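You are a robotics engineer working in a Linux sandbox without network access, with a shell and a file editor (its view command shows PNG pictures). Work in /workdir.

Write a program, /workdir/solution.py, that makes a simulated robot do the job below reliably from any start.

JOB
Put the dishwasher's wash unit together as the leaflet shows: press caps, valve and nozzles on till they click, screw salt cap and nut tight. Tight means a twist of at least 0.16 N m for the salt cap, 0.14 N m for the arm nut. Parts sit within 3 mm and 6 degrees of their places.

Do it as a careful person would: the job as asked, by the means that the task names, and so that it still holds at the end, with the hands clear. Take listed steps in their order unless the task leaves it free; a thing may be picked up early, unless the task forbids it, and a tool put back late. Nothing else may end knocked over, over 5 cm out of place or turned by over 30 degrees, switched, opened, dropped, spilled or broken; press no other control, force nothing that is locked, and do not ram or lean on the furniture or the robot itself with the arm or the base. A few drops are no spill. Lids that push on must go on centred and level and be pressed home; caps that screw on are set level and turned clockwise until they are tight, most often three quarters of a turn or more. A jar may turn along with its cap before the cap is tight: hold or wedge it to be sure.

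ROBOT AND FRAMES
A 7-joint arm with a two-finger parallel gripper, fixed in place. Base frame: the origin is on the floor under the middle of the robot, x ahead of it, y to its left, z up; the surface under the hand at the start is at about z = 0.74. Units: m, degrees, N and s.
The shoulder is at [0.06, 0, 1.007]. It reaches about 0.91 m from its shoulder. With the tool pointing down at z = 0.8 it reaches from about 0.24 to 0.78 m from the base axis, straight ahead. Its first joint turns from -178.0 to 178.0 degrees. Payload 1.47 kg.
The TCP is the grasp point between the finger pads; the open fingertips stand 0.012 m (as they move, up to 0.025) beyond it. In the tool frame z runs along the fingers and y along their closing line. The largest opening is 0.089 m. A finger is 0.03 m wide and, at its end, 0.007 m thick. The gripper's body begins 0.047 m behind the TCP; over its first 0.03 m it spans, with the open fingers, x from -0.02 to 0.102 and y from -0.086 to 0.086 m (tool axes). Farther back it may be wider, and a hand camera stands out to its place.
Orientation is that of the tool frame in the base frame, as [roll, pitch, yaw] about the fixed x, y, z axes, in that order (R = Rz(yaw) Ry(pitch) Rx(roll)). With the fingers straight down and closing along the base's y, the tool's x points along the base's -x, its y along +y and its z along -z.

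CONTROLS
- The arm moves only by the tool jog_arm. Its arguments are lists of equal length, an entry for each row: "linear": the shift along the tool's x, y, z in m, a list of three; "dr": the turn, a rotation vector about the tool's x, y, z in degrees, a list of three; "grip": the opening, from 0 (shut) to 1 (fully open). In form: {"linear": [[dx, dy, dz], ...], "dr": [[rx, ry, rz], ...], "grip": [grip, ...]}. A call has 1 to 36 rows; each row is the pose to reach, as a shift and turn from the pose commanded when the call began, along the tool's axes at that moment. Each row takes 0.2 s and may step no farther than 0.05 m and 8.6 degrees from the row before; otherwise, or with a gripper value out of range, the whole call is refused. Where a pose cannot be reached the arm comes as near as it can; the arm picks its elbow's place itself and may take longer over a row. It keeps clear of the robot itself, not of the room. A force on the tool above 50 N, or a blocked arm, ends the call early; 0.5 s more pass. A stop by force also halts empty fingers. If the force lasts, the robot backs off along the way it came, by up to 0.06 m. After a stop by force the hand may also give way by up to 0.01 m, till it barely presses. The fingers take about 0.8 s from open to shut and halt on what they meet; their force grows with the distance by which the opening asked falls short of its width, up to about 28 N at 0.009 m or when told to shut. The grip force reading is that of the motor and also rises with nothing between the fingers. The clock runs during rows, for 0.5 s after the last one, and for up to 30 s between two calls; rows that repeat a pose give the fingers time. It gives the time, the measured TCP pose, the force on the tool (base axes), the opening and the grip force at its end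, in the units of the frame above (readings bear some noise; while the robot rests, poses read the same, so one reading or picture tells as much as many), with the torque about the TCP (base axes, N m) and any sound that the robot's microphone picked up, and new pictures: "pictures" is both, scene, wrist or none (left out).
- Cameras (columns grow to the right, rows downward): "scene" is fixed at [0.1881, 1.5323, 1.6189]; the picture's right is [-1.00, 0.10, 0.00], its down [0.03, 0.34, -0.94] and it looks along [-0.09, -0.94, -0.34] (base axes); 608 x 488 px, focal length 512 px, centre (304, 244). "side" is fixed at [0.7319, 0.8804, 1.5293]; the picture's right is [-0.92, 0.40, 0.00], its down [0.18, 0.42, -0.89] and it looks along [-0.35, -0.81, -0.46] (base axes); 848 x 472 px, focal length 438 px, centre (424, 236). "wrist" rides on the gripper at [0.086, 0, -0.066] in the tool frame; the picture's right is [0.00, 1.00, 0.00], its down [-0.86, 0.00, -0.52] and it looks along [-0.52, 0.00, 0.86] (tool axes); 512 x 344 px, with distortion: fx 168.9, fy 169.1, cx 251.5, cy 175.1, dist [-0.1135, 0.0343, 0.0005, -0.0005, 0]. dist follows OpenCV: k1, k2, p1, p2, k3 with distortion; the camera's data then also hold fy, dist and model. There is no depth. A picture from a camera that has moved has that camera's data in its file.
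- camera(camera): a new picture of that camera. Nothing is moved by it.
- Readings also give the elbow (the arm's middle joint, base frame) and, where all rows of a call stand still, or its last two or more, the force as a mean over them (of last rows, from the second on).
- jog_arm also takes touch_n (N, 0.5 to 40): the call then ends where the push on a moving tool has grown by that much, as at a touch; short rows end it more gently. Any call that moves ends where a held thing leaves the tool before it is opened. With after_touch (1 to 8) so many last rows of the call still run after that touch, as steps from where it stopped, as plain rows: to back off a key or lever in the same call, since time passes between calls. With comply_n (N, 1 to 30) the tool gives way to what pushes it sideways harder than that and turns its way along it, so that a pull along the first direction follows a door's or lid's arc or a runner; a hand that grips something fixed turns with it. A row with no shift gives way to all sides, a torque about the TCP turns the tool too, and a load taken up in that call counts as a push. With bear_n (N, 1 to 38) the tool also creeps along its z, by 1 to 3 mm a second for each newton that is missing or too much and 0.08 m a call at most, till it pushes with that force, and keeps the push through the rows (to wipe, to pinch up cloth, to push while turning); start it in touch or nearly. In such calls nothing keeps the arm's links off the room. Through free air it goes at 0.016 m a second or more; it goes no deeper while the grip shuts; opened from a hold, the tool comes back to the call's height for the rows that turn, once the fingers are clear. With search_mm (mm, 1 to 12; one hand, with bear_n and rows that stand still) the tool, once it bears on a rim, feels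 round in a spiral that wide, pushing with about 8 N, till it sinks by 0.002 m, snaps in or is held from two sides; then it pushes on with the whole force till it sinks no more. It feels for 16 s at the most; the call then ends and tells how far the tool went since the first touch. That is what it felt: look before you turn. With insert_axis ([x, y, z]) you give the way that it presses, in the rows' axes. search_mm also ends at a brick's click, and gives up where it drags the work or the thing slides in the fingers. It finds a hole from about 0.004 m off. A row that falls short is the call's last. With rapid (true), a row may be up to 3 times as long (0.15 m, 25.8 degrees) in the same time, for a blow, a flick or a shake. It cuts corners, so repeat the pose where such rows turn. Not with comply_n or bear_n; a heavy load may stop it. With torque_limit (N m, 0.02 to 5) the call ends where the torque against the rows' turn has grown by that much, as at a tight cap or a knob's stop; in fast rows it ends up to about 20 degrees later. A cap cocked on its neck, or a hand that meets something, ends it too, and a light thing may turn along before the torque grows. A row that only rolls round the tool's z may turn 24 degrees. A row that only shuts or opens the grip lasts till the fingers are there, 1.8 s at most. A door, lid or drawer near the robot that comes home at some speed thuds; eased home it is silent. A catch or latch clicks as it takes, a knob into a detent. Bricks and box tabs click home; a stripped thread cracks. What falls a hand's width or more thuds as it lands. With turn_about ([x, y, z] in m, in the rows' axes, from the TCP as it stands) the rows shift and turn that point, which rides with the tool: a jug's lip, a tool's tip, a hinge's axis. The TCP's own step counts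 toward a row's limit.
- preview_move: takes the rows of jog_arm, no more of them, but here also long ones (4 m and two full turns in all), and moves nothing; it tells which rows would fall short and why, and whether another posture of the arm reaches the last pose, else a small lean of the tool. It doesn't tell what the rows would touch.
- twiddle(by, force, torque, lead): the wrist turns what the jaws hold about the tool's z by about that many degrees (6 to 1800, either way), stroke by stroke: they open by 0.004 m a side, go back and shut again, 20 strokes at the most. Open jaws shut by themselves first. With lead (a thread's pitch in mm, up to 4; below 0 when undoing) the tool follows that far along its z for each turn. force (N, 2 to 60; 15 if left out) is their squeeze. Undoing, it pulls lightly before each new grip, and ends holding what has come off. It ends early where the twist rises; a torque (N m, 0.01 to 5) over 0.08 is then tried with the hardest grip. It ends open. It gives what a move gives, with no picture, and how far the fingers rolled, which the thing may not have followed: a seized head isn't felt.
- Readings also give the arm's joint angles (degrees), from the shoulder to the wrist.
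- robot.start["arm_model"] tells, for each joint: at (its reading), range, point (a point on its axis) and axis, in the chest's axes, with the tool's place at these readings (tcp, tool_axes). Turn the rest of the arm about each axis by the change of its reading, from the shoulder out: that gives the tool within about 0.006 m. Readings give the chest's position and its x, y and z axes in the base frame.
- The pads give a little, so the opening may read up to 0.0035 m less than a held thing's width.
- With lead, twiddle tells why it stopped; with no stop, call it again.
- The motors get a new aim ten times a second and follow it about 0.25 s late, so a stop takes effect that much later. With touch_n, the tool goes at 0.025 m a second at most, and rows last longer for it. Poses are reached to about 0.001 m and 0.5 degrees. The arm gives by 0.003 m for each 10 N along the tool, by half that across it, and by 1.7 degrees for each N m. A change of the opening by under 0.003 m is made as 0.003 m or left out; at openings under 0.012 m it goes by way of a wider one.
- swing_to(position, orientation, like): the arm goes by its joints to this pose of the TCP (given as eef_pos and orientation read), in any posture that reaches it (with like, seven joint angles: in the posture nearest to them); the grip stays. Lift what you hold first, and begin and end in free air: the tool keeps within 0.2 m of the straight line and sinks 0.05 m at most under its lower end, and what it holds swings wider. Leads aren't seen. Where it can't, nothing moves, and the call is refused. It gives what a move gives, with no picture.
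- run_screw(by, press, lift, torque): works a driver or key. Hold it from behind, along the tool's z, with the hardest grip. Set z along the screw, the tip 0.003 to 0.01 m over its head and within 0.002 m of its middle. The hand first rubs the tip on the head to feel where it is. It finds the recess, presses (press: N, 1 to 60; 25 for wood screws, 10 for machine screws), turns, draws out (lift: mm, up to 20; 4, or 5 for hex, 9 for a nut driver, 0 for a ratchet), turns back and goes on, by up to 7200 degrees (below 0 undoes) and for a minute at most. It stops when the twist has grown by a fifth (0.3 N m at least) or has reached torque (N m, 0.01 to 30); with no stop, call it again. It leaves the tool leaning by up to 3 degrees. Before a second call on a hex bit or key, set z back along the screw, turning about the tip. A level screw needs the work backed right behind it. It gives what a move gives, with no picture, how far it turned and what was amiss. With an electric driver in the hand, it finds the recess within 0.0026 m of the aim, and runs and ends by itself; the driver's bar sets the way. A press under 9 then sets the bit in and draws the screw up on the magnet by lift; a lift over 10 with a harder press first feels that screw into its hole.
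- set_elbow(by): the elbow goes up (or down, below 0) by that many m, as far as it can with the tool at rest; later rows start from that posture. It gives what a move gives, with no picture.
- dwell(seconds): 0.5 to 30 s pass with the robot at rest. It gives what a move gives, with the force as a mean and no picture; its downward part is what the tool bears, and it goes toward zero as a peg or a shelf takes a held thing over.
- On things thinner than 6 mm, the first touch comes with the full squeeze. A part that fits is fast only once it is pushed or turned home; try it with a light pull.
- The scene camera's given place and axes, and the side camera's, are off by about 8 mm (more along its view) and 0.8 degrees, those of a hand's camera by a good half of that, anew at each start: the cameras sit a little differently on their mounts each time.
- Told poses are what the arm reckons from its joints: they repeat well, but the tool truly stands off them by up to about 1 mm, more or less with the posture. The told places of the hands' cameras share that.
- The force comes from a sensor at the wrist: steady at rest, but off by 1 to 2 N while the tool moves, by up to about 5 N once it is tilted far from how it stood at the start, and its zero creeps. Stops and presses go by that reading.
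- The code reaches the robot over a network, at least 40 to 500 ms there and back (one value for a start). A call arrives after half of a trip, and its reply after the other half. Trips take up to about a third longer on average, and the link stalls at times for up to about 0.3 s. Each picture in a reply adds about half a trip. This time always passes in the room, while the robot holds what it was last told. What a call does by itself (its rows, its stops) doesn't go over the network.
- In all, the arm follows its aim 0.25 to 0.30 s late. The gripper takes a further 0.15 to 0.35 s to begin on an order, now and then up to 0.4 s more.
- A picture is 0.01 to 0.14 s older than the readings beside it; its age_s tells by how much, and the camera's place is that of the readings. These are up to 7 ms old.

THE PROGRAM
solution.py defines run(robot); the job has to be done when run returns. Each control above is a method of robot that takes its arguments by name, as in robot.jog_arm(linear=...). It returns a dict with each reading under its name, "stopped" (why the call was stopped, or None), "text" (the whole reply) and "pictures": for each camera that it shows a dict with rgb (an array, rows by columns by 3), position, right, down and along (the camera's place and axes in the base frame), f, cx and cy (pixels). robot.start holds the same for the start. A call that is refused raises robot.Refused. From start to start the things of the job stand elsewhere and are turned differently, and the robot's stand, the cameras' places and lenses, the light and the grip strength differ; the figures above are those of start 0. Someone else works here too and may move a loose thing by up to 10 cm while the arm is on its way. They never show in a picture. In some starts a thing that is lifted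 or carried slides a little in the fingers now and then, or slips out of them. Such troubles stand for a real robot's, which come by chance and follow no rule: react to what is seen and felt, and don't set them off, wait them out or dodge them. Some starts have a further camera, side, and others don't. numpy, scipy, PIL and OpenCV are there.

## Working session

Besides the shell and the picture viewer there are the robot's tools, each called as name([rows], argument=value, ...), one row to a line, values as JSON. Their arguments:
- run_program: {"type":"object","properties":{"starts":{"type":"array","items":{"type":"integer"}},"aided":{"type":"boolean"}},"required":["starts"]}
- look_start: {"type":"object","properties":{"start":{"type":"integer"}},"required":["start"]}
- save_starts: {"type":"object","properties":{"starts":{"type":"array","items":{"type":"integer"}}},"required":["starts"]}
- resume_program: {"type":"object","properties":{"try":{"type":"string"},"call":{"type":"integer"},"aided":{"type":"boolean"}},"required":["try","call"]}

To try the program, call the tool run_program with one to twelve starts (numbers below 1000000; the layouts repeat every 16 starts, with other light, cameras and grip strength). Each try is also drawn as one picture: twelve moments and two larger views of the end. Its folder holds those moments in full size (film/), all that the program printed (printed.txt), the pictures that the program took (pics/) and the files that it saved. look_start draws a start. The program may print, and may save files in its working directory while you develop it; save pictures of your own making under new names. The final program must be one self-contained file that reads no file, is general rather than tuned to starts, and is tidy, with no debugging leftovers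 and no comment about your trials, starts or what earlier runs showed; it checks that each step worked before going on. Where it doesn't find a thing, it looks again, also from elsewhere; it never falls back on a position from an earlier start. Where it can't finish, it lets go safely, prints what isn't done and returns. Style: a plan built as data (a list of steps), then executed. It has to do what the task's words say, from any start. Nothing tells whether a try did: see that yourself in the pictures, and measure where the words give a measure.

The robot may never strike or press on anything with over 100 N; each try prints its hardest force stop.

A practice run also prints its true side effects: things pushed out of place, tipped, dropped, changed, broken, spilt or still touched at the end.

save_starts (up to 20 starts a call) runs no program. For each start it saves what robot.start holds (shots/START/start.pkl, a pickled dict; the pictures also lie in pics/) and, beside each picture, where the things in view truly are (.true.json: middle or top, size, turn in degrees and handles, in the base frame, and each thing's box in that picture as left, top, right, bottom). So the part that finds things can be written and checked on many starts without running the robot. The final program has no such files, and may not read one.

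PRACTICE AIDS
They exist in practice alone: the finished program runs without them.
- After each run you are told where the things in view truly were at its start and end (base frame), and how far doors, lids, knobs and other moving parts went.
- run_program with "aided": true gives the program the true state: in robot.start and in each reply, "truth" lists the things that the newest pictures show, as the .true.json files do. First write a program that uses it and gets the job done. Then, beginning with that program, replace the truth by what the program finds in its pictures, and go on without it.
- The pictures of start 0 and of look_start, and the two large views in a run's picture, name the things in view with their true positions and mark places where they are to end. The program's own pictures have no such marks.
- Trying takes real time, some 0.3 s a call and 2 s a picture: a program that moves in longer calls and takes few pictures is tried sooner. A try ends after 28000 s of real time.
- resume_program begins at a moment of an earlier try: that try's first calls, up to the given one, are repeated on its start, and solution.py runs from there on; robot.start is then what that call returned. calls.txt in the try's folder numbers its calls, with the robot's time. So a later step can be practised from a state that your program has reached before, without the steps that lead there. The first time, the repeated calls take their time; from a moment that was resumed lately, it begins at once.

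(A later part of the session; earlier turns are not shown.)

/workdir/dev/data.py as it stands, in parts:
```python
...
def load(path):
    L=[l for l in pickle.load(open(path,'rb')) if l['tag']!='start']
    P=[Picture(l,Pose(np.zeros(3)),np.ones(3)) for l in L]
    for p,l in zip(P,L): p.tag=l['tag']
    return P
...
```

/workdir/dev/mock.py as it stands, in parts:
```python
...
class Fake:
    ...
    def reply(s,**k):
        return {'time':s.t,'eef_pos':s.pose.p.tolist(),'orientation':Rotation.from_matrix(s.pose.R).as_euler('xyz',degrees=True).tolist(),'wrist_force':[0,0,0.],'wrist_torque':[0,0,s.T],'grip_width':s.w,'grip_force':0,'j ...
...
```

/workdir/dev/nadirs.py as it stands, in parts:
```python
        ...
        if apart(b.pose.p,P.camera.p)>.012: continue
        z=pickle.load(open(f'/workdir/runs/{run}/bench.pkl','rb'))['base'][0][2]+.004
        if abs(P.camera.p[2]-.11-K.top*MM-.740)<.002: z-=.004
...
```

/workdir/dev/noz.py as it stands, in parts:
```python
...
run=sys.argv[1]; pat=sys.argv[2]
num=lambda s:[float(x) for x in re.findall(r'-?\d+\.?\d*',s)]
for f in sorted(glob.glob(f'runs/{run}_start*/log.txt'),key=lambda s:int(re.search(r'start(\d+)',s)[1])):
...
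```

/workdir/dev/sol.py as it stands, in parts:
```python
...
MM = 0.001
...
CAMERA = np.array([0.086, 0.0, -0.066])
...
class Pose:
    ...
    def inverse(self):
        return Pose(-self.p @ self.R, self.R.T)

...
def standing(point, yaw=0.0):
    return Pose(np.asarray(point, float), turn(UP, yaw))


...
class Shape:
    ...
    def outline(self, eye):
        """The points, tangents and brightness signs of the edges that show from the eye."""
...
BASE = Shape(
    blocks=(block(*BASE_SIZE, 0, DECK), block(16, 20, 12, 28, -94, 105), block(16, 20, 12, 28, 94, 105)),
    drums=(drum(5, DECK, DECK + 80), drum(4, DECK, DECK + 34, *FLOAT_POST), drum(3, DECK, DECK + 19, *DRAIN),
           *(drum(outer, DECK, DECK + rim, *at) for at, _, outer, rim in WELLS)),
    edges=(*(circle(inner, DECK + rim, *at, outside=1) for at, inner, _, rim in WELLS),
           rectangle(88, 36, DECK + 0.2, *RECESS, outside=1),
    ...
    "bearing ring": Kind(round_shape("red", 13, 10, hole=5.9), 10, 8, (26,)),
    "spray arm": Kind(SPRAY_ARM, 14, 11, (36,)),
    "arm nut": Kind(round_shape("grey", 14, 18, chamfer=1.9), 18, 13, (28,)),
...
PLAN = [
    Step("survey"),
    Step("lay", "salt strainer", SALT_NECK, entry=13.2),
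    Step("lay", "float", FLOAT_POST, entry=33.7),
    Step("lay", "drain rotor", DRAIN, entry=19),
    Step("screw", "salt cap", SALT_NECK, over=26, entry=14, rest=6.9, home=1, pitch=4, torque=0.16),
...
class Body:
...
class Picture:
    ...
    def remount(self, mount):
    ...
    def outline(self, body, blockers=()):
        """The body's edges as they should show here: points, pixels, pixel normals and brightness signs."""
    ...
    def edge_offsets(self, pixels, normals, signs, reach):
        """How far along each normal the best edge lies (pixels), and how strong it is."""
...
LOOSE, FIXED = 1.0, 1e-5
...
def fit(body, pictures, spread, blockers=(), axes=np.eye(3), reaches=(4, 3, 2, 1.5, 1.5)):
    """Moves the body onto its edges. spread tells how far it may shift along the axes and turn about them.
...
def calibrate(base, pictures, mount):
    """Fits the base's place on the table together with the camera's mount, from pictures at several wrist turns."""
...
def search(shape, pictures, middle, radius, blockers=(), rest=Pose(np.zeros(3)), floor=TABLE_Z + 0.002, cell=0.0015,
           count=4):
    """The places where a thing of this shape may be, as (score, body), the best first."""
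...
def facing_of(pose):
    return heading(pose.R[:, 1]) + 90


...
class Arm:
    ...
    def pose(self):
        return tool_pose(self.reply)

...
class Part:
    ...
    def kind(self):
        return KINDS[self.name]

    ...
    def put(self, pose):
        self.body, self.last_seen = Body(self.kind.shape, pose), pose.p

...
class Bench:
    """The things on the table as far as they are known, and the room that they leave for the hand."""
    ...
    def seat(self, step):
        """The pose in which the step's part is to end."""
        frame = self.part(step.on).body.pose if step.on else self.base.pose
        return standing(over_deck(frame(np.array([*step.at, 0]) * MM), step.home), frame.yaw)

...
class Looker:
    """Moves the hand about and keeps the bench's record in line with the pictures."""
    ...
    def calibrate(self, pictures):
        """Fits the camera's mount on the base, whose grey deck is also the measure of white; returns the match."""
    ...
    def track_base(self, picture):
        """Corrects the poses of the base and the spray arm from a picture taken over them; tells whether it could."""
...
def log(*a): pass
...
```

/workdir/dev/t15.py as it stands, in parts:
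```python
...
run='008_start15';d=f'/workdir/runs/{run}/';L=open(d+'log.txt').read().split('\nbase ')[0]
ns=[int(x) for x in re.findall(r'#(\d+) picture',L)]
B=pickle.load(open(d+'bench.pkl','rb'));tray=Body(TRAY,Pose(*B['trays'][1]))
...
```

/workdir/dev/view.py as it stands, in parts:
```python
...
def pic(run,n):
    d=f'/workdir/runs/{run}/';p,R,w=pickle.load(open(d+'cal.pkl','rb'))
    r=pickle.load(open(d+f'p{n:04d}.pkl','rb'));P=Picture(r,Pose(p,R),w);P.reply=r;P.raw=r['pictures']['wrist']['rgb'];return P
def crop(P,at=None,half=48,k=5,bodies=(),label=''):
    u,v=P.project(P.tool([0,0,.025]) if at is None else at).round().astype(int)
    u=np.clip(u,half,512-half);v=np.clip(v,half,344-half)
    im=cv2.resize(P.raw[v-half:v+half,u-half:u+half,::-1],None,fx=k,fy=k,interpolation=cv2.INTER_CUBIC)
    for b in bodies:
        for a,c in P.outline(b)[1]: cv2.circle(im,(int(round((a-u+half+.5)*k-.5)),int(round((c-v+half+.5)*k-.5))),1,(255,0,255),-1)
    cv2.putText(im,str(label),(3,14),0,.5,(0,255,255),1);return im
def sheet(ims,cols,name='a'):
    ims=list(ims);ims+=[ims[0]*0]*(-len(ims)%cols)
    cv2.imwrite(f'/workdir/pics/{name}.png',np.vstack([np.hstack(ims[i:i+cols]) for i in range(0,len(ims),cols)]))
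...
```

```bash
cd /workdir && python3 dev/noz.py 009 'orange'; python3 dev/noz.py 009 'valve'
```

```text
 1 #903 -109 t0 y-0 l0.4 m0.71 sl-0.2 sp(+2.4,+0.3) !nozzle met no seat
 1 #937 -109 t0 y55 l0.0 m0.84 sl+0.0 sp(+0.0,+0.0) !nozzle met no seat
 1 #971 -109 t0 y42 l0.2 m0.83 sl-0.3 sp(+0.0,+0.0) | 2.7 3.2/3 k1.9 4.2/6 k2.4 4.6/9 5.7/15 !is not on its seat
 1 #1019 -109 t0 y50 l0.2 m0.83 sl+1.1 sp(+0.0,+0.0) | 1.4 2.0/3 k2.1 3.0/7 k2.4
 1 #1037 -109 t0 y53 l0.4 m0.79 sl+0.9 sp(+0.3,+1.3) | 1.6 2.2/3 k1.6 3.2/7 k2.6 3.5/9 4.7/15 !is not on its seat
 1 #1085 -109 t0 y6 l0.1 m0.58 sl+1.4 sp(+0.0,+0.0) !nozzle met no seat
 1 #1105 109 t0 y8 l0.1 m0.86 sl-0.2 sp(+0.0,+0.0) | 3.0 3.6/3 k2.0 5.0/8 k4.9 5.5/12 6.3/16 !is not on its seat
 2 #1105 -109 t0 y-4 l0.5 m0.81 sl+0.2 sp(+0.8,-2.2) | -7.3 -6.3/1 k2.4 -5.4/6 k2.8
 2 #1120 -109 t0 y-5 l0.6 m0.78 sl-0.4 sp(+0.0,+0.0) | -2.5 -2.1/4 k0.6 -1.4/6 k1.1
 2 #1135 -109 t0 y-5 l0.3 m0.77 sl+0.2 sp(-0.8,+1.1) | -2.4 -1.9/3 k1.7 -1.4/6 k2.1
 2 #1151 -109 t0 y-6 l0.5 m0.86 sl-0.4 sp(-1.0,-0.8) | -2.4 -1.5/2 k1.9 -1.0/6 k1.6
 2 #1167 -109 t0 y-6 l0.4 m0.89 sl-0.3 sp(+0.8,-1.0) | -2.6 -2.1/4 k3.7 -1.5/6 k3.2
 2 #1182 -109 t0 y-6 l0.6 m0.77 sl-0.1 sp(+1.0,+0.8) | -2.6 -2.1/2 k2.1 -1.1/6 k2.4
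 2 #1198 -109 t0 y-7 l0.2 m0.86 sl-0.4 sp(-1.5,+1.9) | -2.6 -1.7/2 k1.7 -1.2/6 k2.8
 2 #1214 -109 t0 y-9 l0.4 m0.81 sl-0.3 sp(-2.4,+0.2) | -2.4 -1.5/3 k3.4 -0.8/6 k3.1
 2 #1230 -109 t0 y-10 l0.1 m0.84 sl-0.2 sp(-1.8,-1.6) | -2.1 -1.9/2 k3.2 -1.0/6 k4.7
 2 #1246 -109 t0 y-11 l0.2 m0.81 sl-0.2 sp(-0.1,-2.4) | -2.4 -2.1/2 k1.2 -1.2/6 k1.2
 2 #1262 -109 t0 y-12 l0.2 m0.80 sl-0.5 sp(+1.7,-1.7) | -2.5 -2.0/3 k1.3 -1.2/6 k2.8
 2 #1278 -109 t0 y-13 l0.4 m0.80 sl-0.5 sp(+2.4,-0.0) | -2.8 -2.0/3 k0.7 -1.4/6 k3.0
 2 #1294 -109 t0 y-13 l0.4 m0.79 sl-0.2 sp(+1.7,+1.7) | -2.5 -1.7/3 k0.9 -0.8/6 k3.9
 2 #1310 -109 t0 y-14 l0.4 m0.80 sl-0.1 sp(-0.0,+2.4) | -2.4 -1.6/3 k1.3 -0.8/7 k2.4 !t go onto its seat
 2 #1355 -109 t0 y-15 l0.9 m0.83 sl+0.3 sp(+0.0,+0.0) | 3.0 3.5/3 k1.8 4.6/6 k2.1 5.1/9 6.1/15 !is not on its seat
 2 #1403 -109 t0 y-14 l0.4 m0.74 sl+0.4 sp(+0.0,+0.0) | -4.5 -4.0/2 k3.2 -3.4/6 k3.9
 2 #1418 -109 t0 y-15 l1.0 m0.76 sl+0.4 sp(-0.9,+0.9) | -5.2 -4.6/1 k5.4 -3.0/6 k5.7
 2 #1433 -109 t0 y-15 l0.8 m0.77 sl+0.5 sp(-0.9,-0.9) | 3.2 3.7/3 k1.9 4.5/6 k3.2 5.2/9 6.5/15 !is not on its seat
 3 #919 -109 t0 y-2 l0.8 m0.88 sl-0.8 sp(+0.0,-2.4) !nozzle met no seat
 3 #953 -109 t0 y-2 l0.8 m0.87 sl-0.8 sp(+0.0,+0.0) | 2.9 4.0/3 k3.0 5.2/6 k2.7 6.6/9 8.2/15 !is not on its seat
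 3 #1001 -109 t0 y-2 l0.7 m0.88 sl-0.6 sp(+0.0,+0.0) !nozzle met no seat
 3 #1036 -109 t0 y-1 l0.8 m0.91 sl-0.7 sp(+0.0,+0.0) | 3.1 3.7/3 k3.7 5.5/6 k3.6 7.3/10 9.3/14 top3.1 SNAP chk0.9
 4 #635 -109 t0 y4 l0.3 m0.74 sl+1.0 sp(+0.0,+0.0) | 2.7 3.1/3 k2.0 3.8/6 k2.3 4.8/9 6.1/16 !is not on its seat
 4 #683 -109 t0 y-2 l0.7 m0.80 sl+0.4 sp(+0.0,+0.0) | 3.2 3.6/3 k3.7 4.9/7 k3.9 5.2/10 6.5/17 top-1.5 chk0.0 chk0.0 chk0.0 ! show in its place
 4 #744 -109 t0 y-3 l1.2 m0.77 sl+0.8 sp(+0.0,+0.0) | 2.9 3.8/3 k2.9 4.8/7 k3.0 5.3/9 6.5/16 THUD !is not on its seat
 4 #1053 109 t0 y5 l0.7 m0.92 sl+0.1 sp(-0.7,+2.3) | 2.6 3.4/3 k3.3 4.7/10 k3.4 5.3/12 6.8/17 top-0.9 chk0.0 chk0.0 chk0.0 ! show in its place
 5 #2148 -109 t0 y-10 l0.0 m0.68 sl+0.1 sp(+0.0,+0.0) !nozzle met no seat
 5 #2182 -109 t0 y-1 l0.1 m0.79 sl-0.3 sp(+0.0,+0.0) !nozzle met no seat
 5 #2216 -109 t0 y-32 l0.5 m0.75 sl-0.2 sp(+0.0,+0.0) | 2.5 3.7/3 k1.7 5.0/6 k2.5 5.9/10 7.3/17 !is not on its seat
 5 #2264 -109 t0 y-37 l1.0 m0.81 sl+0.0 sp(+0.0,+0.0) | 2.8 3.6/3 k2.1 4.7/6 k2.9 5.9/11 7.0/17 !is not on its seat
 5 #2312 -109 t0 y-41 l1.1 m0.62 sl+0.3 sp(+0.0,+0.0) | 3.0 3.8/3 k3.2 5.8/6 k4.4 7.3/9 9.2/16 !is not on its seat
 5 #2434 109 t0 y-40 l0.9 m0.67 sl+0.2 sp(-0.3,+2.4) !nozzle met no seat
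 5 #2491 109 t0 y-40 l0.3 m0.66 sl-0.5 sp(+0.0,+0.0) !nozzle met no seat
 6 #654 -109 t0 y-3 l0.9 m0.87 sl+0.8 sp(+1.7,-1.7) !nozzle met no seat
 6 #689 -109 t0 y-3 l1.1 m0.83 sl+0.8 sp(+0.0,+0.0) | 2.7 3.4/3 k1.7 4.1/7 k2.5 5.0/10 5.8/14 top2.7 THUD !oes not click home
 6 #744 -109 t0 y50 l0.7 m0.77 sl+0.3 sp(+0.0,+0.0) | 2.6 3.1/3 k1.9 3.9/6 k2.3 4.7/9 5.8/16 THUD !is not on its seat
 7 #532 -109 t0 y4 l0.8 m0.79 sl+0.8 sp(+1.6,+1.8) | 3.1 3.6/4 k1.7 4.3/6 k2.4 5.0/9 6.3/15 !is not on its seat
 7 #580 -109 t0 y5 l0.9 m0.77 sl+1.3 sp(+0.0,+0.0) !nozzle met no seat
 7 #614 -109 t0 y11 l0.9 m0.82 sl+0.5 sp(+0.0,+0.0) !nozzle met no seat
 7 #649 -109 t0 y8 l1.0 m0.80 sl+0.8 sp(+0.0,+0.0) !nozzle met no seat
 7 #683 -109 t0 y11 l1.0 m0.82 sl+0.9 sp(+0.0,+0.0) !nozzle met no seat
 7 #701 109 t0 y27 l0.7 m0.95 sl-0.7 sp(+0.0,+0.0) | 3.2 3.5/3 k1.9 4.4/7 k2.2 5.3/10 6.4/16 !is not on its seat
 9 #1194 -109 t0 y-3 l0.0 m0.79 sl+0.0 sp(+0.0,+0.0) !nozzle met no seat
 9 #1228 -109 t0 y27 l0.8 m0.84 sl-0.1 sp(+0.0,+0.0) | 2.1 2.8/4 k3.7 3.7/6 k4.2 4.5/11 5.3/16 THUD !is not on its seat
 9 #1276 -109 t0 y27 l0.7 m0.75 sl+0.2 sp(+0.0,+0.0) | 2.2 2.5/4 k1.3 2.8/7 k1.7
 9 #1294 -109 t0 y32 l0.2 m0.74 sl+0.1 sp(+0.3,-1.3) | 2.2 2.8/4 k1.9 3.0/7 k2.1 3.3/11 4.0/17 top2.8 !oes not click home
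10 #748 -109 t0 y-2 l0.4 m0.82 sl-0.2 sp(+0.0,+0.0) !nozzle met no seat
10 #782 -109 t0 y-10 l0.1 m0.83 sl+0.2 sp(+0.0,+0.0) | 2.6 3.5/3 k3.2 5.3/6 k3.8 6.8/11 9.0/15 top2.9 SNAP chk0.9
10 #817 109 t0 y-9 l0.1 m0.74 sl-0.7 sp(-0.6,-2.3) | 2.6 3.1/3 k1.9 4.2/6 k2.0 4.8/9 5.7/15 THUD !is not on its seat
10 #950 109 t0 y-3 l0.2 m0.86 sl-0.9 sp(+0.0,+0.0) | 2.9 3.6/3 k3.3 4.4/6 k5.4 5.2/10 6.3/15 THUD !is not on its seat
12 #892 -109 t0 y23 l0.2 m0.70 sl+0.1 sp(+0.0,+0.0) | 2.5 2.8/4 k1.9 2.7/7 k2.5
12 #910 -109 t0 y28 l0.6 m0.71 sl+0.4 sp(+0.1,+1.3) | 2.0 2.2/3 k4.6 3.9/6 k4.9 4.5/10 6.2/15 top3.7 SNAP  chk0.9
12 #945 109 t0 y29 l0.4 m0.77 sl-0.0 sp(-1.9,-1.5) | 2.9 3.5/3 k3.5 5.5/6 k2.6 6.7/10 9.4/16 top3.1 SNAP  chk0.9
15 #851 -109 t0 y51 l0.2 m0.73 sl+0.4 sp(+0.0,+0.0) !nozzle met no seat
15 #885 -109 t0 y66 l0.1 m0.81 sl+0.2 sp(+0.0,+0.0) !nozzle met no seat
15 #919 -109 t0 y77 l0.4 m0.80 sl+0.6 sp(+0.0,+0.0) | 1.0 2.2/2 k4.6 5.1/5 k3.2 6.7/9 8.9/13 top3.2 SNAP chk0.9
15 #953 109 t0 y80 l0.5 m0.83 sl+0.7 sp(-0.6,-2.3) | 2.8 3.3/3 k1.8 4.3/7 k2.6 5.5/11 6.6/17 THUD !is not on its seat
 0 #214 -32 t0  sl-0.4 sp(+1.8,-1.6) | -0.5 -0.5/6 k-0.2 -0.4/10 k0.0
 0 #229 -32 t0  sl-0.3 sp(+0.0,+0.0) | -0.5 1.4/4 k4.6 2.6/9 k4.7 3.7/12 5.0/19 top4.3 SNAP chk1.0
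 1 #228 -32 t0  sl-0.0 sp(+0.0,+0.0) | -0.5 0.5/3 k5.4 1.8/6 k5.6 3.3/9 4.4/16 top4.9 SNAP chk0.9
 2 #185 -32 t0  sl-0.0 sp(+0.0,+0.0) | 1.1 1.5/4 k5.8 3.0/6 k5.8 4.0/9 SNAP 8.4/13 chk0.9
 3 #240 -32 t0  sl+0.5 sp(+0.0,+0.0) | -0.4 0.4/3 k4.6 2.4/5 k3.9 4.0/10 SNAP 8.8/12 chk0.8
 4 #223 -32 t0  sl-0.3 sp(+1.5,+1.9) | -0.5 0.4/4 k4.4 2.3/6 k6.0 2.9/11 4.7/17 top6.0 SNAP chk0.9
 5 #811 -32 t0  sl+0.8 sp(+2.2,+1.0) | 1.4 1.8/4 k3.5 3.3/7 k5.8 7.0/9 SNAP 8.2/16 chk0.8
 6 #180 -32 t0  sl-0.1 sp(+0.0,+0.0) | -0.6 0.4/3 k4.4 1.8/7 k4.1 2.3/11 4.1/17 top6.3 SNAP chk0.9
 7 #203 -32 t0  sl+0.0 sp(+0.0,+0.0) | 0.4 0.7/4 k6.0 1.6/6 k5.9 2.1/9 4.1/14 top5.7 SNAP chk0.9
 9 #228 -32 t0  sl-0.5 sp(+1.7,+1.7) | 1.2 1.8/3 k6.8 2.6/6 k4.2 4.3/10 SNAP 8.4/11 chk0.9
10 #177 -32 t0  sl-0.4 sp(-1.1,-2.1) | -0.5 -0.5/6 k-0.2 -0.7/10 k2.4
10 #193 -32 t0  sl-0.0 sp(+0.0,+0.0) | -0.5 1.2/3 k2.7 1.9/6 k4.1 3.7/12 SNAP 8.2/11 chk0.9
12 #216 -32 t0  sl+0.1 sp(-2.1,-1.1) | -0.4 -0.3/5 k5.8 1.9/6 k5.5 3.6/9 SNAP 8.4/9 chk0.8
15 #188 -32 t0  sl-0.1 sp(+1.6,-1.8) | -0.7 -0.7/6 k0.1 -0.5/11 k0.0
15 #203 -32 t0  sl-0.2 sp(+0.0,+0.0) | -0.3 0.5/3 k3.9 2.2/8 k4.7 3.3/11 4.8/18 top5.2 SNAP chk0.9
```

```bash
cd /workdir && cat dev/view.py dev/data.py; head -c 700 shots/0/pics/*wrist*.true.json; ls runs/009_start4 | head -30; grep -n "" runs/009_start4/log.txt | sed -n '/#476 /,/#497 /p' | cut -c1-190
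```

```text
from data import *
import os
def pic(run,n):
    d=f'/workdir/runs/{run}/';p,R,w=pickle.load(open(d+'cal.pkl','rb'))
    r=pickle.load(open(d+f'p{n:04d}.pkl','rb'));P=Picture(r,Pose(p,R),w);P.reply=r;P.raw=r['pictures']['wrist']['rgb'];return P
def crop(P,at=None,half=48,k=5,bodies=(),label=''):
    u,v=P.project(P.tool([0,0,.025]) if at is None else at).round().astype(int)
    u=np.clip(u,half,512-half);v=np.clip(v,half,344-half)
    im=cv2.resize(P.raw[v-half:v+half,u-half:u+half,::-1],None,fx=k,fy=k,interpolation=cv2.INTER_CUBIC)
    for b in bodies:
        for a,c in P.outline(b)[1]: cv2.circle(im,(int(round((a-u+half+.5)*k-.5)),int(round((c-v+half+.5)*k-.5))),1,(255,0,255),-1)
    cv2.putText(im,str(label),(3,14),0,.5,(0,255,255),1);return im
def sheet(ims,cols,name='a'):
    ims=list(ims);ims+=[ims[0]*0]*(-len(ims)%cols)
    cv2.imwrite(f'/workdir/pics/{name}.png',np.vstack([np.hstack(ims[i:i+cols]) for i in range(0,len(ims),cols)]))
if __name__=='__main__':
    run=sys.argv[1];ns=[int(x) for x in sys.argv[3:]]
    if sys.argv[2]=='full': sheet([cv2.putText(pic(run,n).raw[:300,:,::-1].copy(),str(n),(3,14),0,.5,(0,255,255),1) for n in ns],min(3,len(ns)))
    else: sheet([crop(pic(run,n),half=int(sys.argv[2]),k=max(2,160//int(sys.argv[2])),label=n) for n in ns],min(4,len(ns)))
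import pickle,glob,json,sys
sys.path.insert(0,'/workdir/dev')
from sol import *
np.set_printoptions(precision=2,suppress=True,linewidth=170)
def truth(s):
    d={}
    for f in glob.glob(f'/workdir/shots/{s%16}/pics/*.true.json'):
        for t in json.load(open(f))['things']: d[(t['name'],tuple(t['centre']))]=t
    return list(d.values())
def true_base(s):
    t=[t for t in truth(s) if t['name']=='wash unit base'][0]
    return Body(BASE,standing(at_height(t['centre'],.74)-.01*level(t['yaw']+90),t['yaw']))
def load(path):
    L=[l for l in pickle.load(open(path,'rb')) if l['tag']!='start']
    P=[Picture(l,Pose(np.zeros(3)),np.ones(3)) for l in L]
    for p,l in zip(P,L): p.tag=l['tag']
    return P
def draw(p,bodies,k=2,blockers=()):
    im=cv2.resize(p.image[:,:,::-1].clip(0,255).astype(np.uint8),None,fx=k,fy=k,interpolation=2)
    cs,_=cv2.findContours(cv2.resize(p.free,None,fx=k,fy=k),cv2.RETR_LIST,1);cv2.drawContours(im,cs,-1,(255,255,0),1)
    for b in bodies:
        for u,v in p.outline(b,blockers)[1]: cv2.circle(im,(int(round((u+.5)*k-.5)),int(round((v+.5)*k-.5))),0 if k<4 else 1,(255,0,255),-1)
    return im
SETS=[(int(f.split('start')[1].split('/')[0]),f) for f in sorted(glob.glob('/workdir/runs/006_*/log.pkl'))]

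def calibrated(s,f):
    P=load(f);cal=[p for p in P if p.tag=='cal']
    b,m,q=calibrate(true_base(s),cal,Pose(np.zeros(3)))
    for p in P:p.remount(m)
    b,m,q=calibrate(b,[p for p in P if p.tag in('cal','find')],m)
    w=np.median(np.vstack([p.colours(b.pose(BASE.face)) for p in cal]),0);w/=w.mean()
    for p in P:p.remount(m);p.white=w
    return P,b
{"time_s": 0.0, "things": [{"name": "wash unit base", "centre": [0.498, -0.148, 0.8], "size": [0.28, 0.21, 0.119], "yaw": 92.0, "tilt": 0, "foot_top_z": [0.74, 0.859], "box": [271, 175, 377, 239]}, {"name": "fine filter", "centre": [0.33, 0.218, 0.76], "size": [0.053, 0.053, 0.032], "yaw": -82.0, "tilt": 0, "foot_top_z": [0.744, 0.776], "box": [448, 144, 492, 168]}, {"name": "coarse filter", "centre": [0.341, 0.133, 0.767], "size": [0.045, 0.045, 0.046], "yaw": -82.0, "tilt": 0, "foot_top_z": [0.744, 0.79], "box": [418, 150, 448, 171]}, {"name": "sump sieve", "centre": [0.531, 0.22, 0.755], "size": [0.1, 0.048, 0.022], "yaw": -82.0, "tilt": 0, "foot_top_z": [0.744, 0.766], "box": [404, 202, bench.pkl
cal.pkl
calls.txt
film
film.png
log.txt
p0004.pkl
p0006.pkl
p0008.pkl
p0010.pkl
p0012.pkl
p0014.pkl
p0016.pkl
p0018.pkl
p0020.pkl
p0022.pkl
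p0024.pkl
p0026.pkl
p0028.pkl
p0030.pkl
p0032.pkl
p0034.pkl
p0036.pkl
p0038.pkl
p0040.pkl
p0042.pkl
p0044.pkl
p0047.pkl
p0053.pkl
p0055.pkl
805:  #476 picture
806:   seen -0.19 [ 0.  -1.1  0. ] 0.95 41
807:  #477 t1012 jog_arm 23  p[462.6, 357.4, 896.3] F[0.3, 0.2, 0.8] Tz0.01 w15.5/28 j3,7 106,121
808:  #478 picture
809:   seen 0.91 [ 0.1 -0.3  0. ] 0.98 43
810:   base [ 0.2  -0.22 -0.71] 0.03 1.0 74
811:   arm [-0.58 -0.24 -0.92] yaw -1.33 lean 0.9 0.76 136 1
812:   spot [0. 0.] [0. 0.]
813:  #479 t1014 jog_arm 5  p[462.0, 357.9, 886.6] F[0.1, 0.0, 0.7] Tz0.01 w15.5/28 j3,7 106,121
814:   over [ 0.16 -0.27] 76.8
815:  #480 t1018 jog_arm 14 {'touch_n': 3} p[462.5, 358.4, 882.4] F[0.4, 0.4, 2.1] Tz0.01 w15.5/28 j3,7 106,120 stopped in row 14: the force on the tool changed by as much as was asked; the 
816:   down [0.76 0.04] 72.6 F [0.3 0.4 1.4]
817:   X touch [-0.46  0.6 ] d 1.6 F [-0.5   0.02  1.4 ]
818:  #481 t1019 jog_arm 4  p[462.3, 358.4, 881.9] F[0.8, 0.6, 4.3] Tz0.02 w15.5/28 j3,7 106,120
819:   X push6 [-0.42  0.47] d 2.1 F [-1.04  0.2   3.51]
820:  #482 t1020 jog_arm 3  p[462.4, 358.4, 882.0] F[-0.2, 0.1, 3.5] Tz0.01 w15.5/28 j3,7 106,120
821:   X eased [-0.41  0.52] d 2.0 F [ 0.01 -0.12  2.73]
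822:  #483 t1022 jog_arm 4  p[461.8, 358.2, 882.1] F[0.7, 0.5, 3.3] Tz0.01 w15.5/28 j3,7 106,120
823:   X side1 [0.08 0.19] d 1.9 F [-0.91  0.25  2.58]
824:  #484 t1023 jog_arm 4  p[462.9, 359.7, 882.0] F[-0.4, -0.7, 3.4] Tz0.00 w15.5/28 j3,7 106,120
825:   X side-1 [-1.71  0.21] d 2.0 F [ 0.83 -0.09  2.73]
826:  #485 t1024 jog_arm 2  p[462.4, 359.6, 882.1] F[0.7, 0.6, 3.3] Tz0.02 w15.5/28 j3,7 106,120
827:   X stiffness 6 1.7 depth 2.0
828:  #486 t1026 jog_arm 5  p[462.7, 359.0, 881.4] F[1.6, 1.9, 8.5] Tz0.03 w15.5/28 j3,7 106,120
829:   X push11 [-1.12  0.41] d 2.6 F [-2.35  0.01  7.92]
830:  #487 t1028 jog_arm 5  p[462.8, 359.0, 881.8] F[-0.3, -0.5, 3.7] Tz0.01 w15.5/28 j3,7 106,120
831:   X eased [-0.95  0.45] d 2.2 F [ 0.78 -0.08  3.1 ]
832:  #488 t1029 jog_arm 4  p[462.3, 358.9, 881.9] F[0.6, 0.5, 3.2] Tz0.01 w15.5/28 j3,7 106,120
833:   X side1 [-0.63  0.09] d 2.1 F [-0.69  0.19  2.57]
834:  #489 t1031 jog_arm 4  p[463.2, 359.8, 881.9] F[-0.3, -0.6, 3.5] Tz0.00 w15.5/28 j3,7 107,120
835:   X side-1 [-1.83  0.33] d 2.1 F [0.76 0.08 2.72]
836:  #490 t1032 jog_arm 2  p[462.4, 359.8, 882.1] F[0.9, 0.5, 3.2] Tz0.01 w15.5/28 j3,7 106,120
837:   X stiffness 11 1.4 depth 2.2
838:  #491 t1033 jog_arm 3  p[463.0, 358.9, 882.5] F[0.1, 0.3, 2.1] Tz0.01 w15.5/28 j3,7 106,120
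839:  #492 t1034 jog_arm 3 {'touch_n': 5} p[462.7, 359.9, 887.3] F[0.1, 0.1, 0.9] Tz0.00 w15.5/28 j3,7 106,120
840:  #493 t1036 jog_arm 7  p[462.3, 358.6, 896.2] F[0.2, 0.2, 0.5] Tz0.01 w15.5/28 j3,7 105,120
841:  #494 picture
842:   seen 0.9 [ 0.  -0.5  0. ] 0.95 42
843:   base [ 0.06 -0.23 -0.73] -0.04 1.0 71
844:   arm [-0.12 -0.24 -1.3 ] yaw -5.84 lean 0.5 0.77 137 1
845:  #495 t1039 jog_arm 8  p[467.2, 353.9, 895.6] F[0.2, -0.1, 0.7] Tz0.01 w15.5/28 j3,7 105,121
846:  #496 picture
847:   seen 0.96 [ 0.1  0.2 -0. ] 0.98 43
848:   base [-0.01  0.01 -0.67] 0.02 1.0 72
849:   arm [-0.09 -0.1  -0.7 ] yaw -5.98 lean 0.6 0.75 138 1
850:   spot [1.3 0. ] [-0.82  1.01]
851:  #497 t1041 jog_arm 5  p[468.4, 354.0, 885.9] F[0.2, 0.1, 0.8] Tz-0.01 w15.5/28 j3,7 106,120
```

```bash
cd /workdir/dev && python3 - <<'EOF'
from view import *
L=[('009_start4',478),('009_start4',548),('009_start4',566),('009_start4',635),('009_start1',539),('009_start15',652),('009_start9',555),('009_start9',746),('009_start7',429),('009_start7',498),('009_start7',701),('009_start0',665)]
sheet([crop(pic(r,n),half=32,k=5,label=f'{r[9:]} {n}') for r,n in L],4)
EOF
```

```text
(no output)
```

View /workdir/pics/a.png

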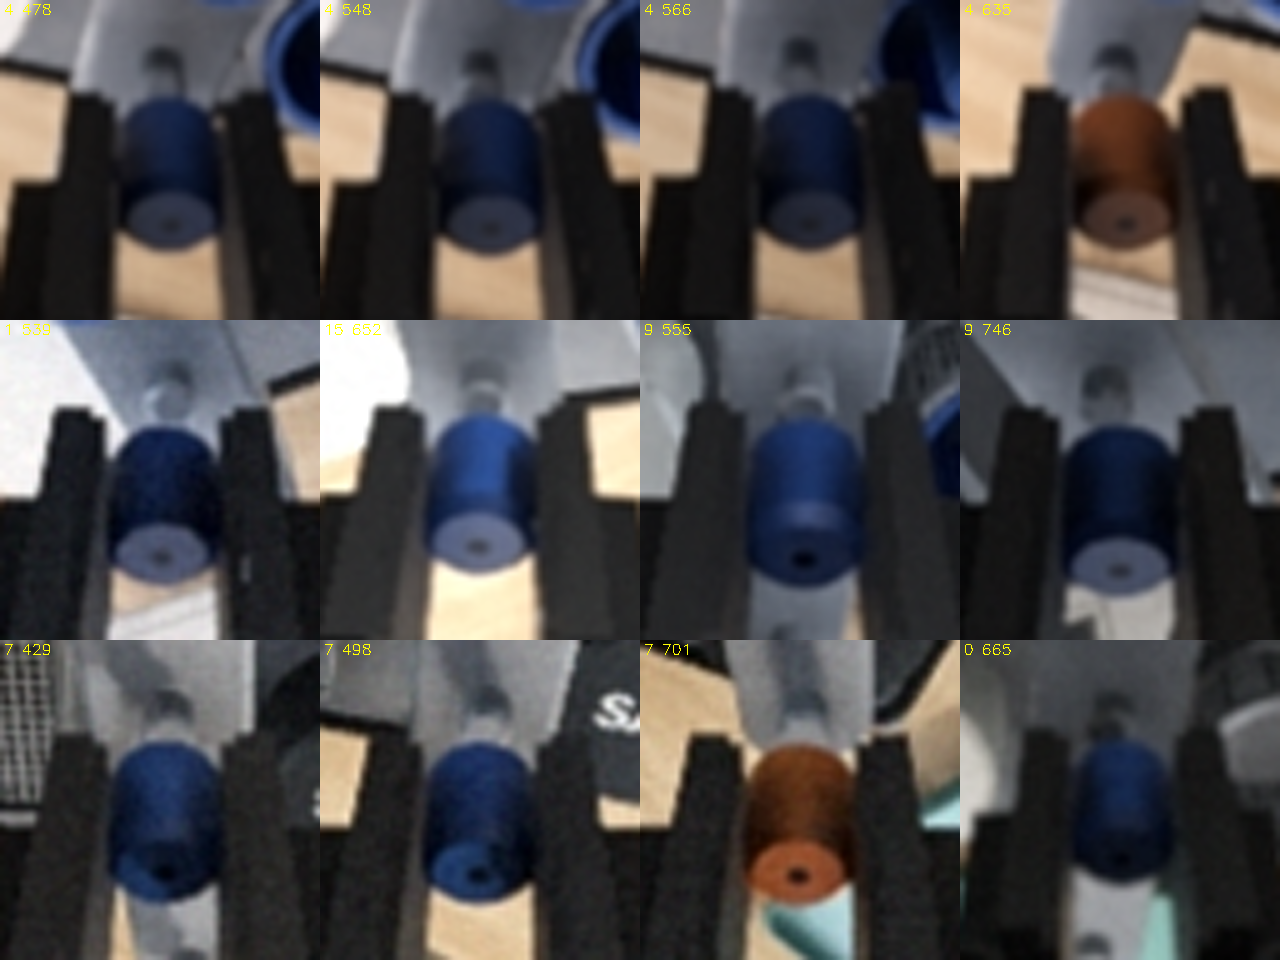

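```bash
cd /workdir/dev && cat > hov.py <<'EOF'
from view import *
import re
num=lambda s:[float(x) for x in re.findall(r'-?\d+\.?\d*',s)]
def hovers(run,pat='nozzle'):
    """(n, step, yaw logged, first spot, rest of the log lines)"""
    out=[];head='';n=0;lines=open(f'/workdir/runs/{run}/log.txt').read().split('\n')
    for i,l in enumerate(lines):
        t=l.strip()
        if t.endswith('picture'): n=int(t[1:].split()[0])
        if l.startswith('====='): head=t
        if t.startswith('arm '): yaw=num(t)[3]
        if t.startswith('in hand'): inh=num(t)
        if t.startswith('spot') and re.search(pat,head):
            step=[s for s in PLAN if f'===== {s} {s.at}'==head][0]
            out.append((n,step,yaw if step.on else 0,num(t)[2:],inh))
    return out
def looker(run,step,yaw,P,inh):
    L=Looker.__new__(Looker);b=L.bench=Bench();d=pickle.load(open(f'/workdir/runs/{run}/bench.pkl','rb'))
    b.base=Body(BASE,Pose(*d['base']))
    for s,part in zip([s for s in PLAN if s.at],b.parts):
        if s is step: break
        part.put(b.seat(s));part.step=s
        if s.part=='spray arm': part.put(standing(b.seat(s).p,b.base.pose.yaw+yaw))
    L.held=part;L.load=Body(part.kind.shape,Pose(np.array([inh[0],0,inh[2]])*MM,np.diag([1.,-1,-1])))
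    return L
def replay(run,n):
    h=[h for h in hovers(run,'nozzle|valve') if h[0]==n][0];P=pic(run,n);L=looker(run,h[1],h[2],P,h[4]);L.track_base(P);L.track_base(P);return L,P,h
if __name__=='__main__':
    ims=[]
    for a in sys.argv[1:]:
        s,n=a.split(':');run='009_start'+s;L,P,h=replay(run,int(n))
        ims.append(crop(P,at=P.tool([.012,0,.035]),half=32,k=5,bodies=[L.bench.part('spray arm').body,Body(L.load.shape,P.tool@L.load.pose)],label=a))
    sheet(ims,4)
EOF
python3 hov.py 4:478 4:548 4:566 4:635 1:539 15:652 9:555 9:746 7:429 7:498 7:701 0:665
```

```text
(no output)
```

View /workdir/pics/a.png

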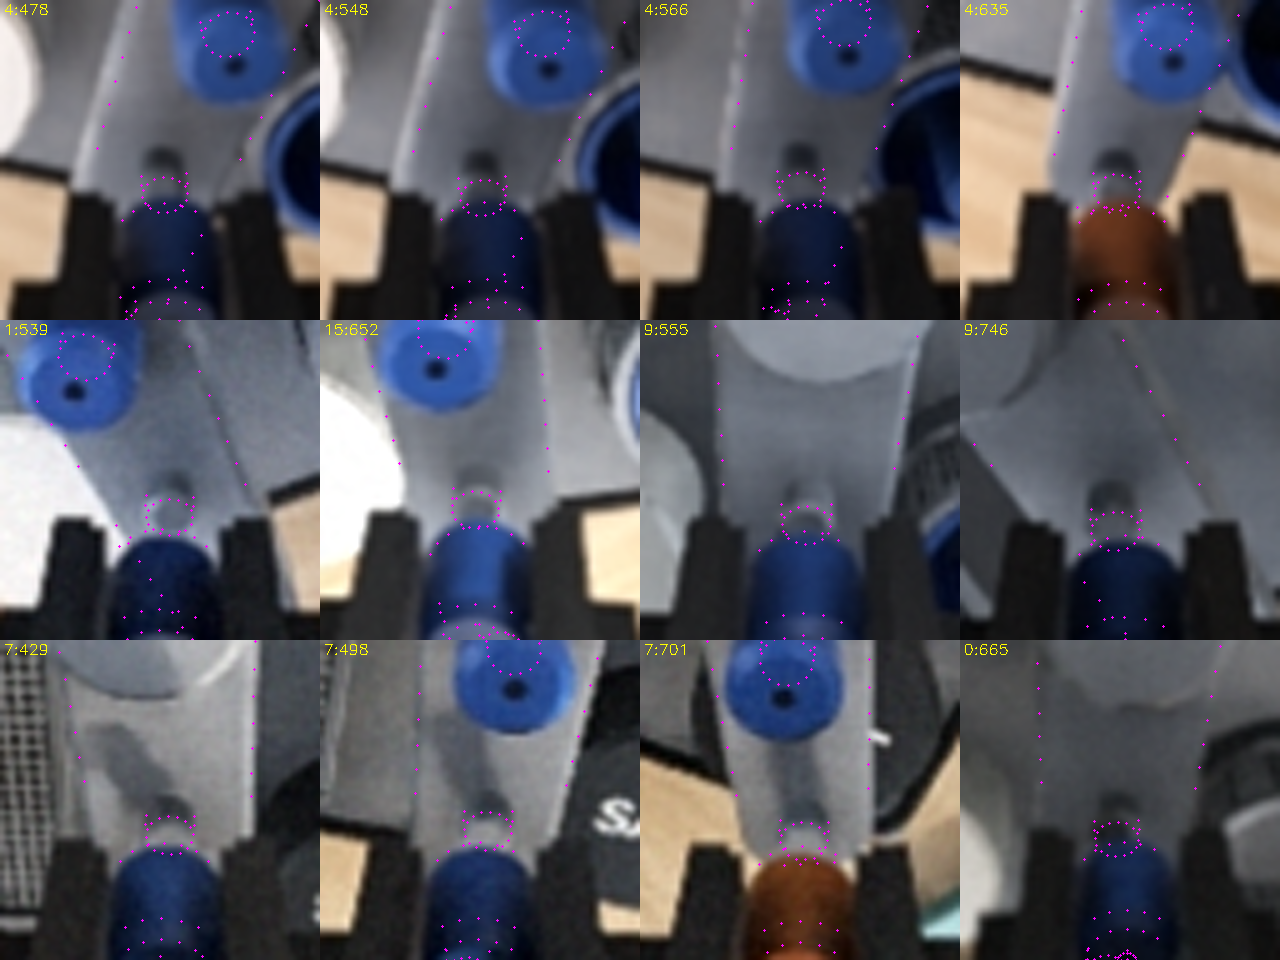

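```bash
cd /workdir/dev && python3 - <<'EOF'
from view import *
for run in ('009_start4','009_start3'):
  print(run)
  for f in sorted(glob.glob(f'/workdir/runs/{run}/p*.pkl'))[::9][:26]:
    n=int(f[-8:-4]);P=pic(run,n);rel=P.tool.inverse()@P.told
    print(n,rel.p*1e3,Rotation.from_matrix(rel.R).as_euler('xyz',degrees=True),'facing',round(facing_of(P.tool)),np.round(P.reply['joint angles']),P.reply['pictures']['wrist'].get('age_s'))
EOF
```

```text
009_start4
4 [ 85.79   0.55 -66.25] [-31.21   0.06  89.97] facing -4 [ -3. -13.  -1. 129.  -0.  39.   0.] 0.027
22 [ 86.18  -0.4  -65.95] [-31.2   -0.06  89.97] facing 84 [  4.   1.  35. 124.  -1.  55. -45.] 0.028
40 [ 85.94  -0.27 -66.2 ] [-31.22  -0.03  89.93] facing 15 [-90.  27. 104. 141. -50.  34.  36.] 0.05
71 [ 86.45  -0.79 -65.75] [-31.13  -0.09  89.92] facing 107 [-10.  40.  74. 126. -51.  53. -11.] 0.025
90 [ 85.88  -0.25 -66.1 ] [-31.19   0.03  89.96] facing 55 [ 32.  49.  48.  96. -43.  55.  41.] 0.041
115 [ 85.52   0.33 -66.2 ] [-31.15   0.04  89.95] facing 6 [ -4.  66.  26.  45. -24.  73.   8.] 0.024
165 [ 86.56  -0.32 -65.95] [-31.15  -0.07  89.95] facing 115 [  9.  30.  63. 123. -37.  48. -21.] 0.032
214 [ 85.95  -0.08 -65.75] [-31.22  -0.03  89.98] facing 48 [  9.  26.  43. 109. -21.  54.  14.] 0.021
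257 [ 86.72  -0.43 -66.  ] [-31.1   -0.1   89.97] facing 147 [-52.  27.  94. 144. -39.  46. -75.] 0.039
286 [ 85.75  -0.01 -65.8 ] [-31.18   0.03  89.99] facing 10 [-142.  -64.  130.   65.   46.   71.  -20.] 0.02
331 [ 86.72   0.27 -65.95] [-31.03  -0.    89.92] facing 225 [-112.  -53.  113.  108.   58.   61.  111.] 0.051
402 [ 85.95  -0.19 -66.  ] [-31.13   0.03  89.95] facing 3 [-134.  -29.  135.  117.   29.   45.  -20.] 0.049
469 [ 86.29  -0.06 -65.75] [-31.25  -0.02  89.99] facing 53 [-87.  12. 127. 130. -11.  58.  -6.] 0.051
525 [ 85.72   0.19 -66.07] [-31.21  -0.02  90.01] facing 28 [ 18. -34.  12. 166.  13.  28.  -9.] 0.045
543 [ 85.63   0.13 -65.9 ] [-31.16  -0.02  89.95] facing 3 [ -8.  16.  11. 128.  -5.  36.   4.] 0.049
601 [ 86.05  -0.47 -65.8 ] [-31.14  -0.05  89.95] facing 65 [ 26.  -9.   9. 140.   2.  49. -31.] 0.023
666 [ 85.99  -0.16 -65.97] [-31.21  -0.05  89.99] facing 51 [ 51. -33.  -0. 166.   0.  27.  -0.] 0.032
711 [ 86.82   0.24 -65.9 ] [-31.12   0.05  89.95] facing 252 [ 97.  53. -80.  92.  52.  80. 119.] 0.03
733 [ 85.81  -0.42 -66.14] [-31.18  -0.05  90.03] facing 49 [ 41.  16.   9. 116.  -5.  29.   4.] 0.031
775 [ 85.83  -0.02 -65.71] [-31.25  -0.06  90.03] facing 51 [ 51. -34.   0. 166.   0.  27.  -0.] 0.028
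799 [ 85.43  -0.1  -66.07] [-31.2    0.02  90.  ] facing 48 [ 46.  -2.   2. 139.  -1.  23.   1.] 0.033
817 [ 85.66  -0.58 -66.09] [-31.25   0.02  89.93] facing 33 [ 34. -34.  -1. 166.  -2.  28.   1.] 0.047
835 [ 86.05  -0.13 -66.05] [-31.13  -0.05  90.02] facing 68 [ 91.  14. -23. 120.  11.  28.  -8.] 0.04
853 [ 85.99  -0.15 -66.07] [-31.17  -0.07  89.95] facing 48 [ 87.  -2. -39. 139.  -3.  23.   2.] 0.047
871 [ 86.55  -0.2  -65.97] [-31.2   -0.03  90.02] facing 77 [126. -39. -93. 128. -38.  41. -22.] 0.047
889 [ 85.87   0.09 -66.23] [-31.16  -0.03  89.98] facing 12 [ 138.  -36. -118.  109.  -49.   41.   32.] 0.02
009_start3
4 [ 86.04   0.4  -65.77] [-31.01   0.13  90.01] facing 56 [ 53. -13.   2. 129.   1.  40.  -1.] 0.063
22 [ 86.08  -0.53 -65.9 ] [-31.26   0.01  90.07] facing 183 [  19.   15.   32.  109.   -9.   59. -129.] 0.079
40 [ 87.     0.48 -65.87] [-31.04   0.06  89.98] facing 26 [24. 60.  4. 56. -4. 57.  2.] 0.068
67 [ 85.92   0.35 -66.2 ] [-31.01   0.05  90.03] facing 72 [ 55.  39.  21.  94. -17.  50.  10.] 0.063
118 [ 86.19   0.31 -65.8 ] [-30.99   0.1   90.07] facing 57 [  8.  51.   7.  66.  -6.  63. -42.] 0.074
157 [ 86.15   0.41 -66.  ] [-31.04   0.08  89.99] facing 69 [ 59.  56.  18.  64. -17.  63.   8.] 0.089
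205 [ 86.18   0.63 -66.15] [-31.09   0.15  90.06] facing 88 [ 58.  27.  32. 112. -19.  47.  13.] 0.081
258 [ 87.05  -0.27 -65.91] [-31.1   -0.08  90.04] facing -72 [ 40.   6.   9. 129.  -1.  45. 121.] 0.069
281 [ 86.16  -0.1  -65.75] [-31.23   0.07  89.97] facing 134 [ 41.  50.  42.  82. -36.  62. -44.] 0.063
303 [ 86.2    0.62 -65.89] [-31.14   0.08  90.  ] facing 83 [83. 36.  0. 85. -0. 39.  0.] 0.087
321 [ 86.2   -0.29 -66.1 ] [-31.19   0.12  90.  ] facing 134 [ 68.  42.   3.  84.  -3.  55. -62.] 0.064
343 [ 85.87   0.42 -66.12] [-31.12   0.11  90.03] facing 85 [ 89.  10.  -4. 125.   2.  26.  -1.] 0.086
361 [ 85.83  -0.29 -65.9 ] [-31.24   0.15  90.05] facing 134 [ 77.  53.   1.  66.  -1.  61. -57.] 0.095
383 [ 85.81   0.01 -66.15] [-31.2    0.12  90.02] facing 134 [ 70.  42.   1.  84.  -1.  55. -63.] 0.065
402 [ 85.99   0.   -65.9 ] [-31.18   0.14  89.98] facing 116 [ 58.  34.  -6.  93.   4.  53. -65.] 0.065
464 [ 86.6    0.26 -66.  ] [-31.01  -0.02  89.99] facing 21 [ 38.  45. -24.  81.  20.  58. -11.] 0.074
502 [ 86.69   0.53 -66.2 ] [-30.97   0.09  90.05] facing 45 [ 44.  19. -22. 120.  10.  43. -30.] 0.071
581 [ 85.93  -0.4  -65.76] [-31.21   0.06  90.03] facing 179 [  37.   13.   13.  109.   -4.   58. -127.] 0.079
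638 [ 86.68   0.35 -66.05] [-30.99   0.    90.07] facing 8 [12. 36. -4. 99.  3. 44. -2.] 0.066
686 [ 85.94   0.54 -65.99] [-31.04   0.11  90.03] facing 63 [ 86. -16. -25. 151. -15.  23.  11.] 0.073
769 [ 87.14   0.23 -65.95] [-30.96  -0.03  89.97] facing 13 [ 77.  16. -62. 138.  24.  37. -17.] 0.093
826 [ 86.46   0.63 -65.69] [-31.01   0.1   89.97] facing 60 [ 77.  12. -16. 121.   7.  27.  -5.] 0.089
848 [ 86.29   0.36 -66.07] [-31.11   0.07  89.96] facing 63 [ 75. -31. -14. 164. -14.  27.  10.] 0.093
874 [ 86.21   0.56 -65.99] [-30.98   0.08  90.02] facing 39 [ 49. -18. -11. 155.  -8.  23.   6.] 0.086
896 [ 86.3    0.35 -65.85] [-31.03   0.01  90.04] facing 41 [ 52.   9. -11. 126.   4.  26.  -3.] 0.065
917 [ 86.49   0.72 -65.7 ] [-31.01  -0.03  90.04] facing 19 [ 42.  43. -29.  95.  26.  49. -16.] 0.09
```

```bash
cd /workdir/dev && cat > t20.py <<'EOF'
from view import *
import re
def rms(base,Ps):
    r=[];sh=[]
    for P in Ps:
        pts,pix,nor,sg=P.outline(base);o,st=P.edge_offsets(pix,nor,sg,1.5);r+=list(o[st>5])
        b,m,c=fit(base,[P],(0.004,0.004,0.001,FIXED,FIXED,0.03));sh.append((b.pose.p-base.pose.p)*1e3)
    return np.sqrt(np.mean(np.square(r))),np.std(sh[-4:],0)
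for s in (0,1,2,3,4,5,6,7,9,10,12,15):
    run=f'009_start{s}';L=open(f'/workdir/runs/{run}/log.txt').read().split('record')[0]
    ns=[int(x) for x in re.findall(r'#(\d+) picture',L)][:-8][-9:]
    d=pickle.load(open(f'/workdir/runs/{run}/bench.pkl','rb'));base=Body(BASE,Pose(*d['base']))
    out=[]
    for rigid in (0,1):
        Ps=[pic(run,n) for n in ns];p,R,w=pickle.load(open(f'/workdir/runs/{run}/cal.pkl','rb'));m=Pose(p,R)
        if rigid:
            K=Pose(CAMERA,np.array([[0,1,0],[-.8560,0,-.5170],[-.517,0,.856]]).T);K=Pose(K.p,Rotation.from_matrix(K.R).as_matrix())
            for P in Ps: P.told=P.tool@K;P.remount(m)
        b,m2,q=calibrate(base,Ps,m);out+= [round(q,3),*rms(b,Ps),m2.p*1e3]
    print(s,*[np.round(x,3) for x in out])
EOF
python3 t20.py
```

```text
0 0.971 0.348 [0.03 0.09 0.07] [ -2.44   3.12 -11.49] 0.973 0.339 [0.01 0.06 0.12] [ -2.33   2.99 -11.45]
1 0.983 0.299 [0.09 0.09 0.09] [ 3.42 -1.32 -0.46] 0.985 0.295 [0.05 0.09 0.08] [ 2.77 -1.53 -0.49]
2 0.982 0.286 [0.09 0.05 0.08] [ 0.24 -1.95 -0.89] 0.985 0.276 [0.05 0.08 0.11] [-0.15 -2.41 -1.45]
3 0.985 0.268 [0.18 0.09 0.15] [-3.69  0.21  0.18] 0.985 0.254 [0.03 0.07 0.07] [-3.99 -0.43  0.4 ]
4 0.983 0.324 [0.03 0.05 0.12] [-5.06 -1.6  -3.74] 0.981 0.33 [0.13 0.18 0.06] [-4.82 -1.85 -4.38]
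5 0.993 0.327 [0.09 0.15 0.31] [ 6.02 -4.36 11.67] 0.987 0.342 [0.12 0.25 0.27] [ 6.17 -4.55 11.41]
6 0.993 0.261 [0.11 0.07 0.15] [ 0.32  8.65 -0.6 ] 0.991 0.273 [0.08 0.05 0.07] [ 0.21  6.19 -1.21]
7 0.984 0.287 [0.02 0.02 0.16] [2.63 4.22 0.92] 0.984 0.289 [0.08 0.11 0.06] [2.36 3.94 0.4 ]
9 0.986 0.292 [0.06 0.15 0.17] [0.35 2.95 6.42] 0.985 0.295 [0.07 0.07 0.1 ] [0.7  2.39 6.09]
10 0.983 0.309 [0.07 0.1  0.3 ] [-1.81  0.18  0.44] 0.991 0.274 [0.15 0.08 0.03] [-1.92 -0.88  0.35]
12 0.986 0.309 [0.06 0.07 0.23] [ 3.93 -4.17 -4.66] 0.989 0.3 [0.12 0.17 0.13] [ 3.84 -5.18 -3.91]
15 0.987 0.308 [0.11 0.09 0.28] [ 4.85  0.68 -1.77] 0.986 0.315 [0.06 0.09 0.16] [ 5.41  0.43 -1.84]
```

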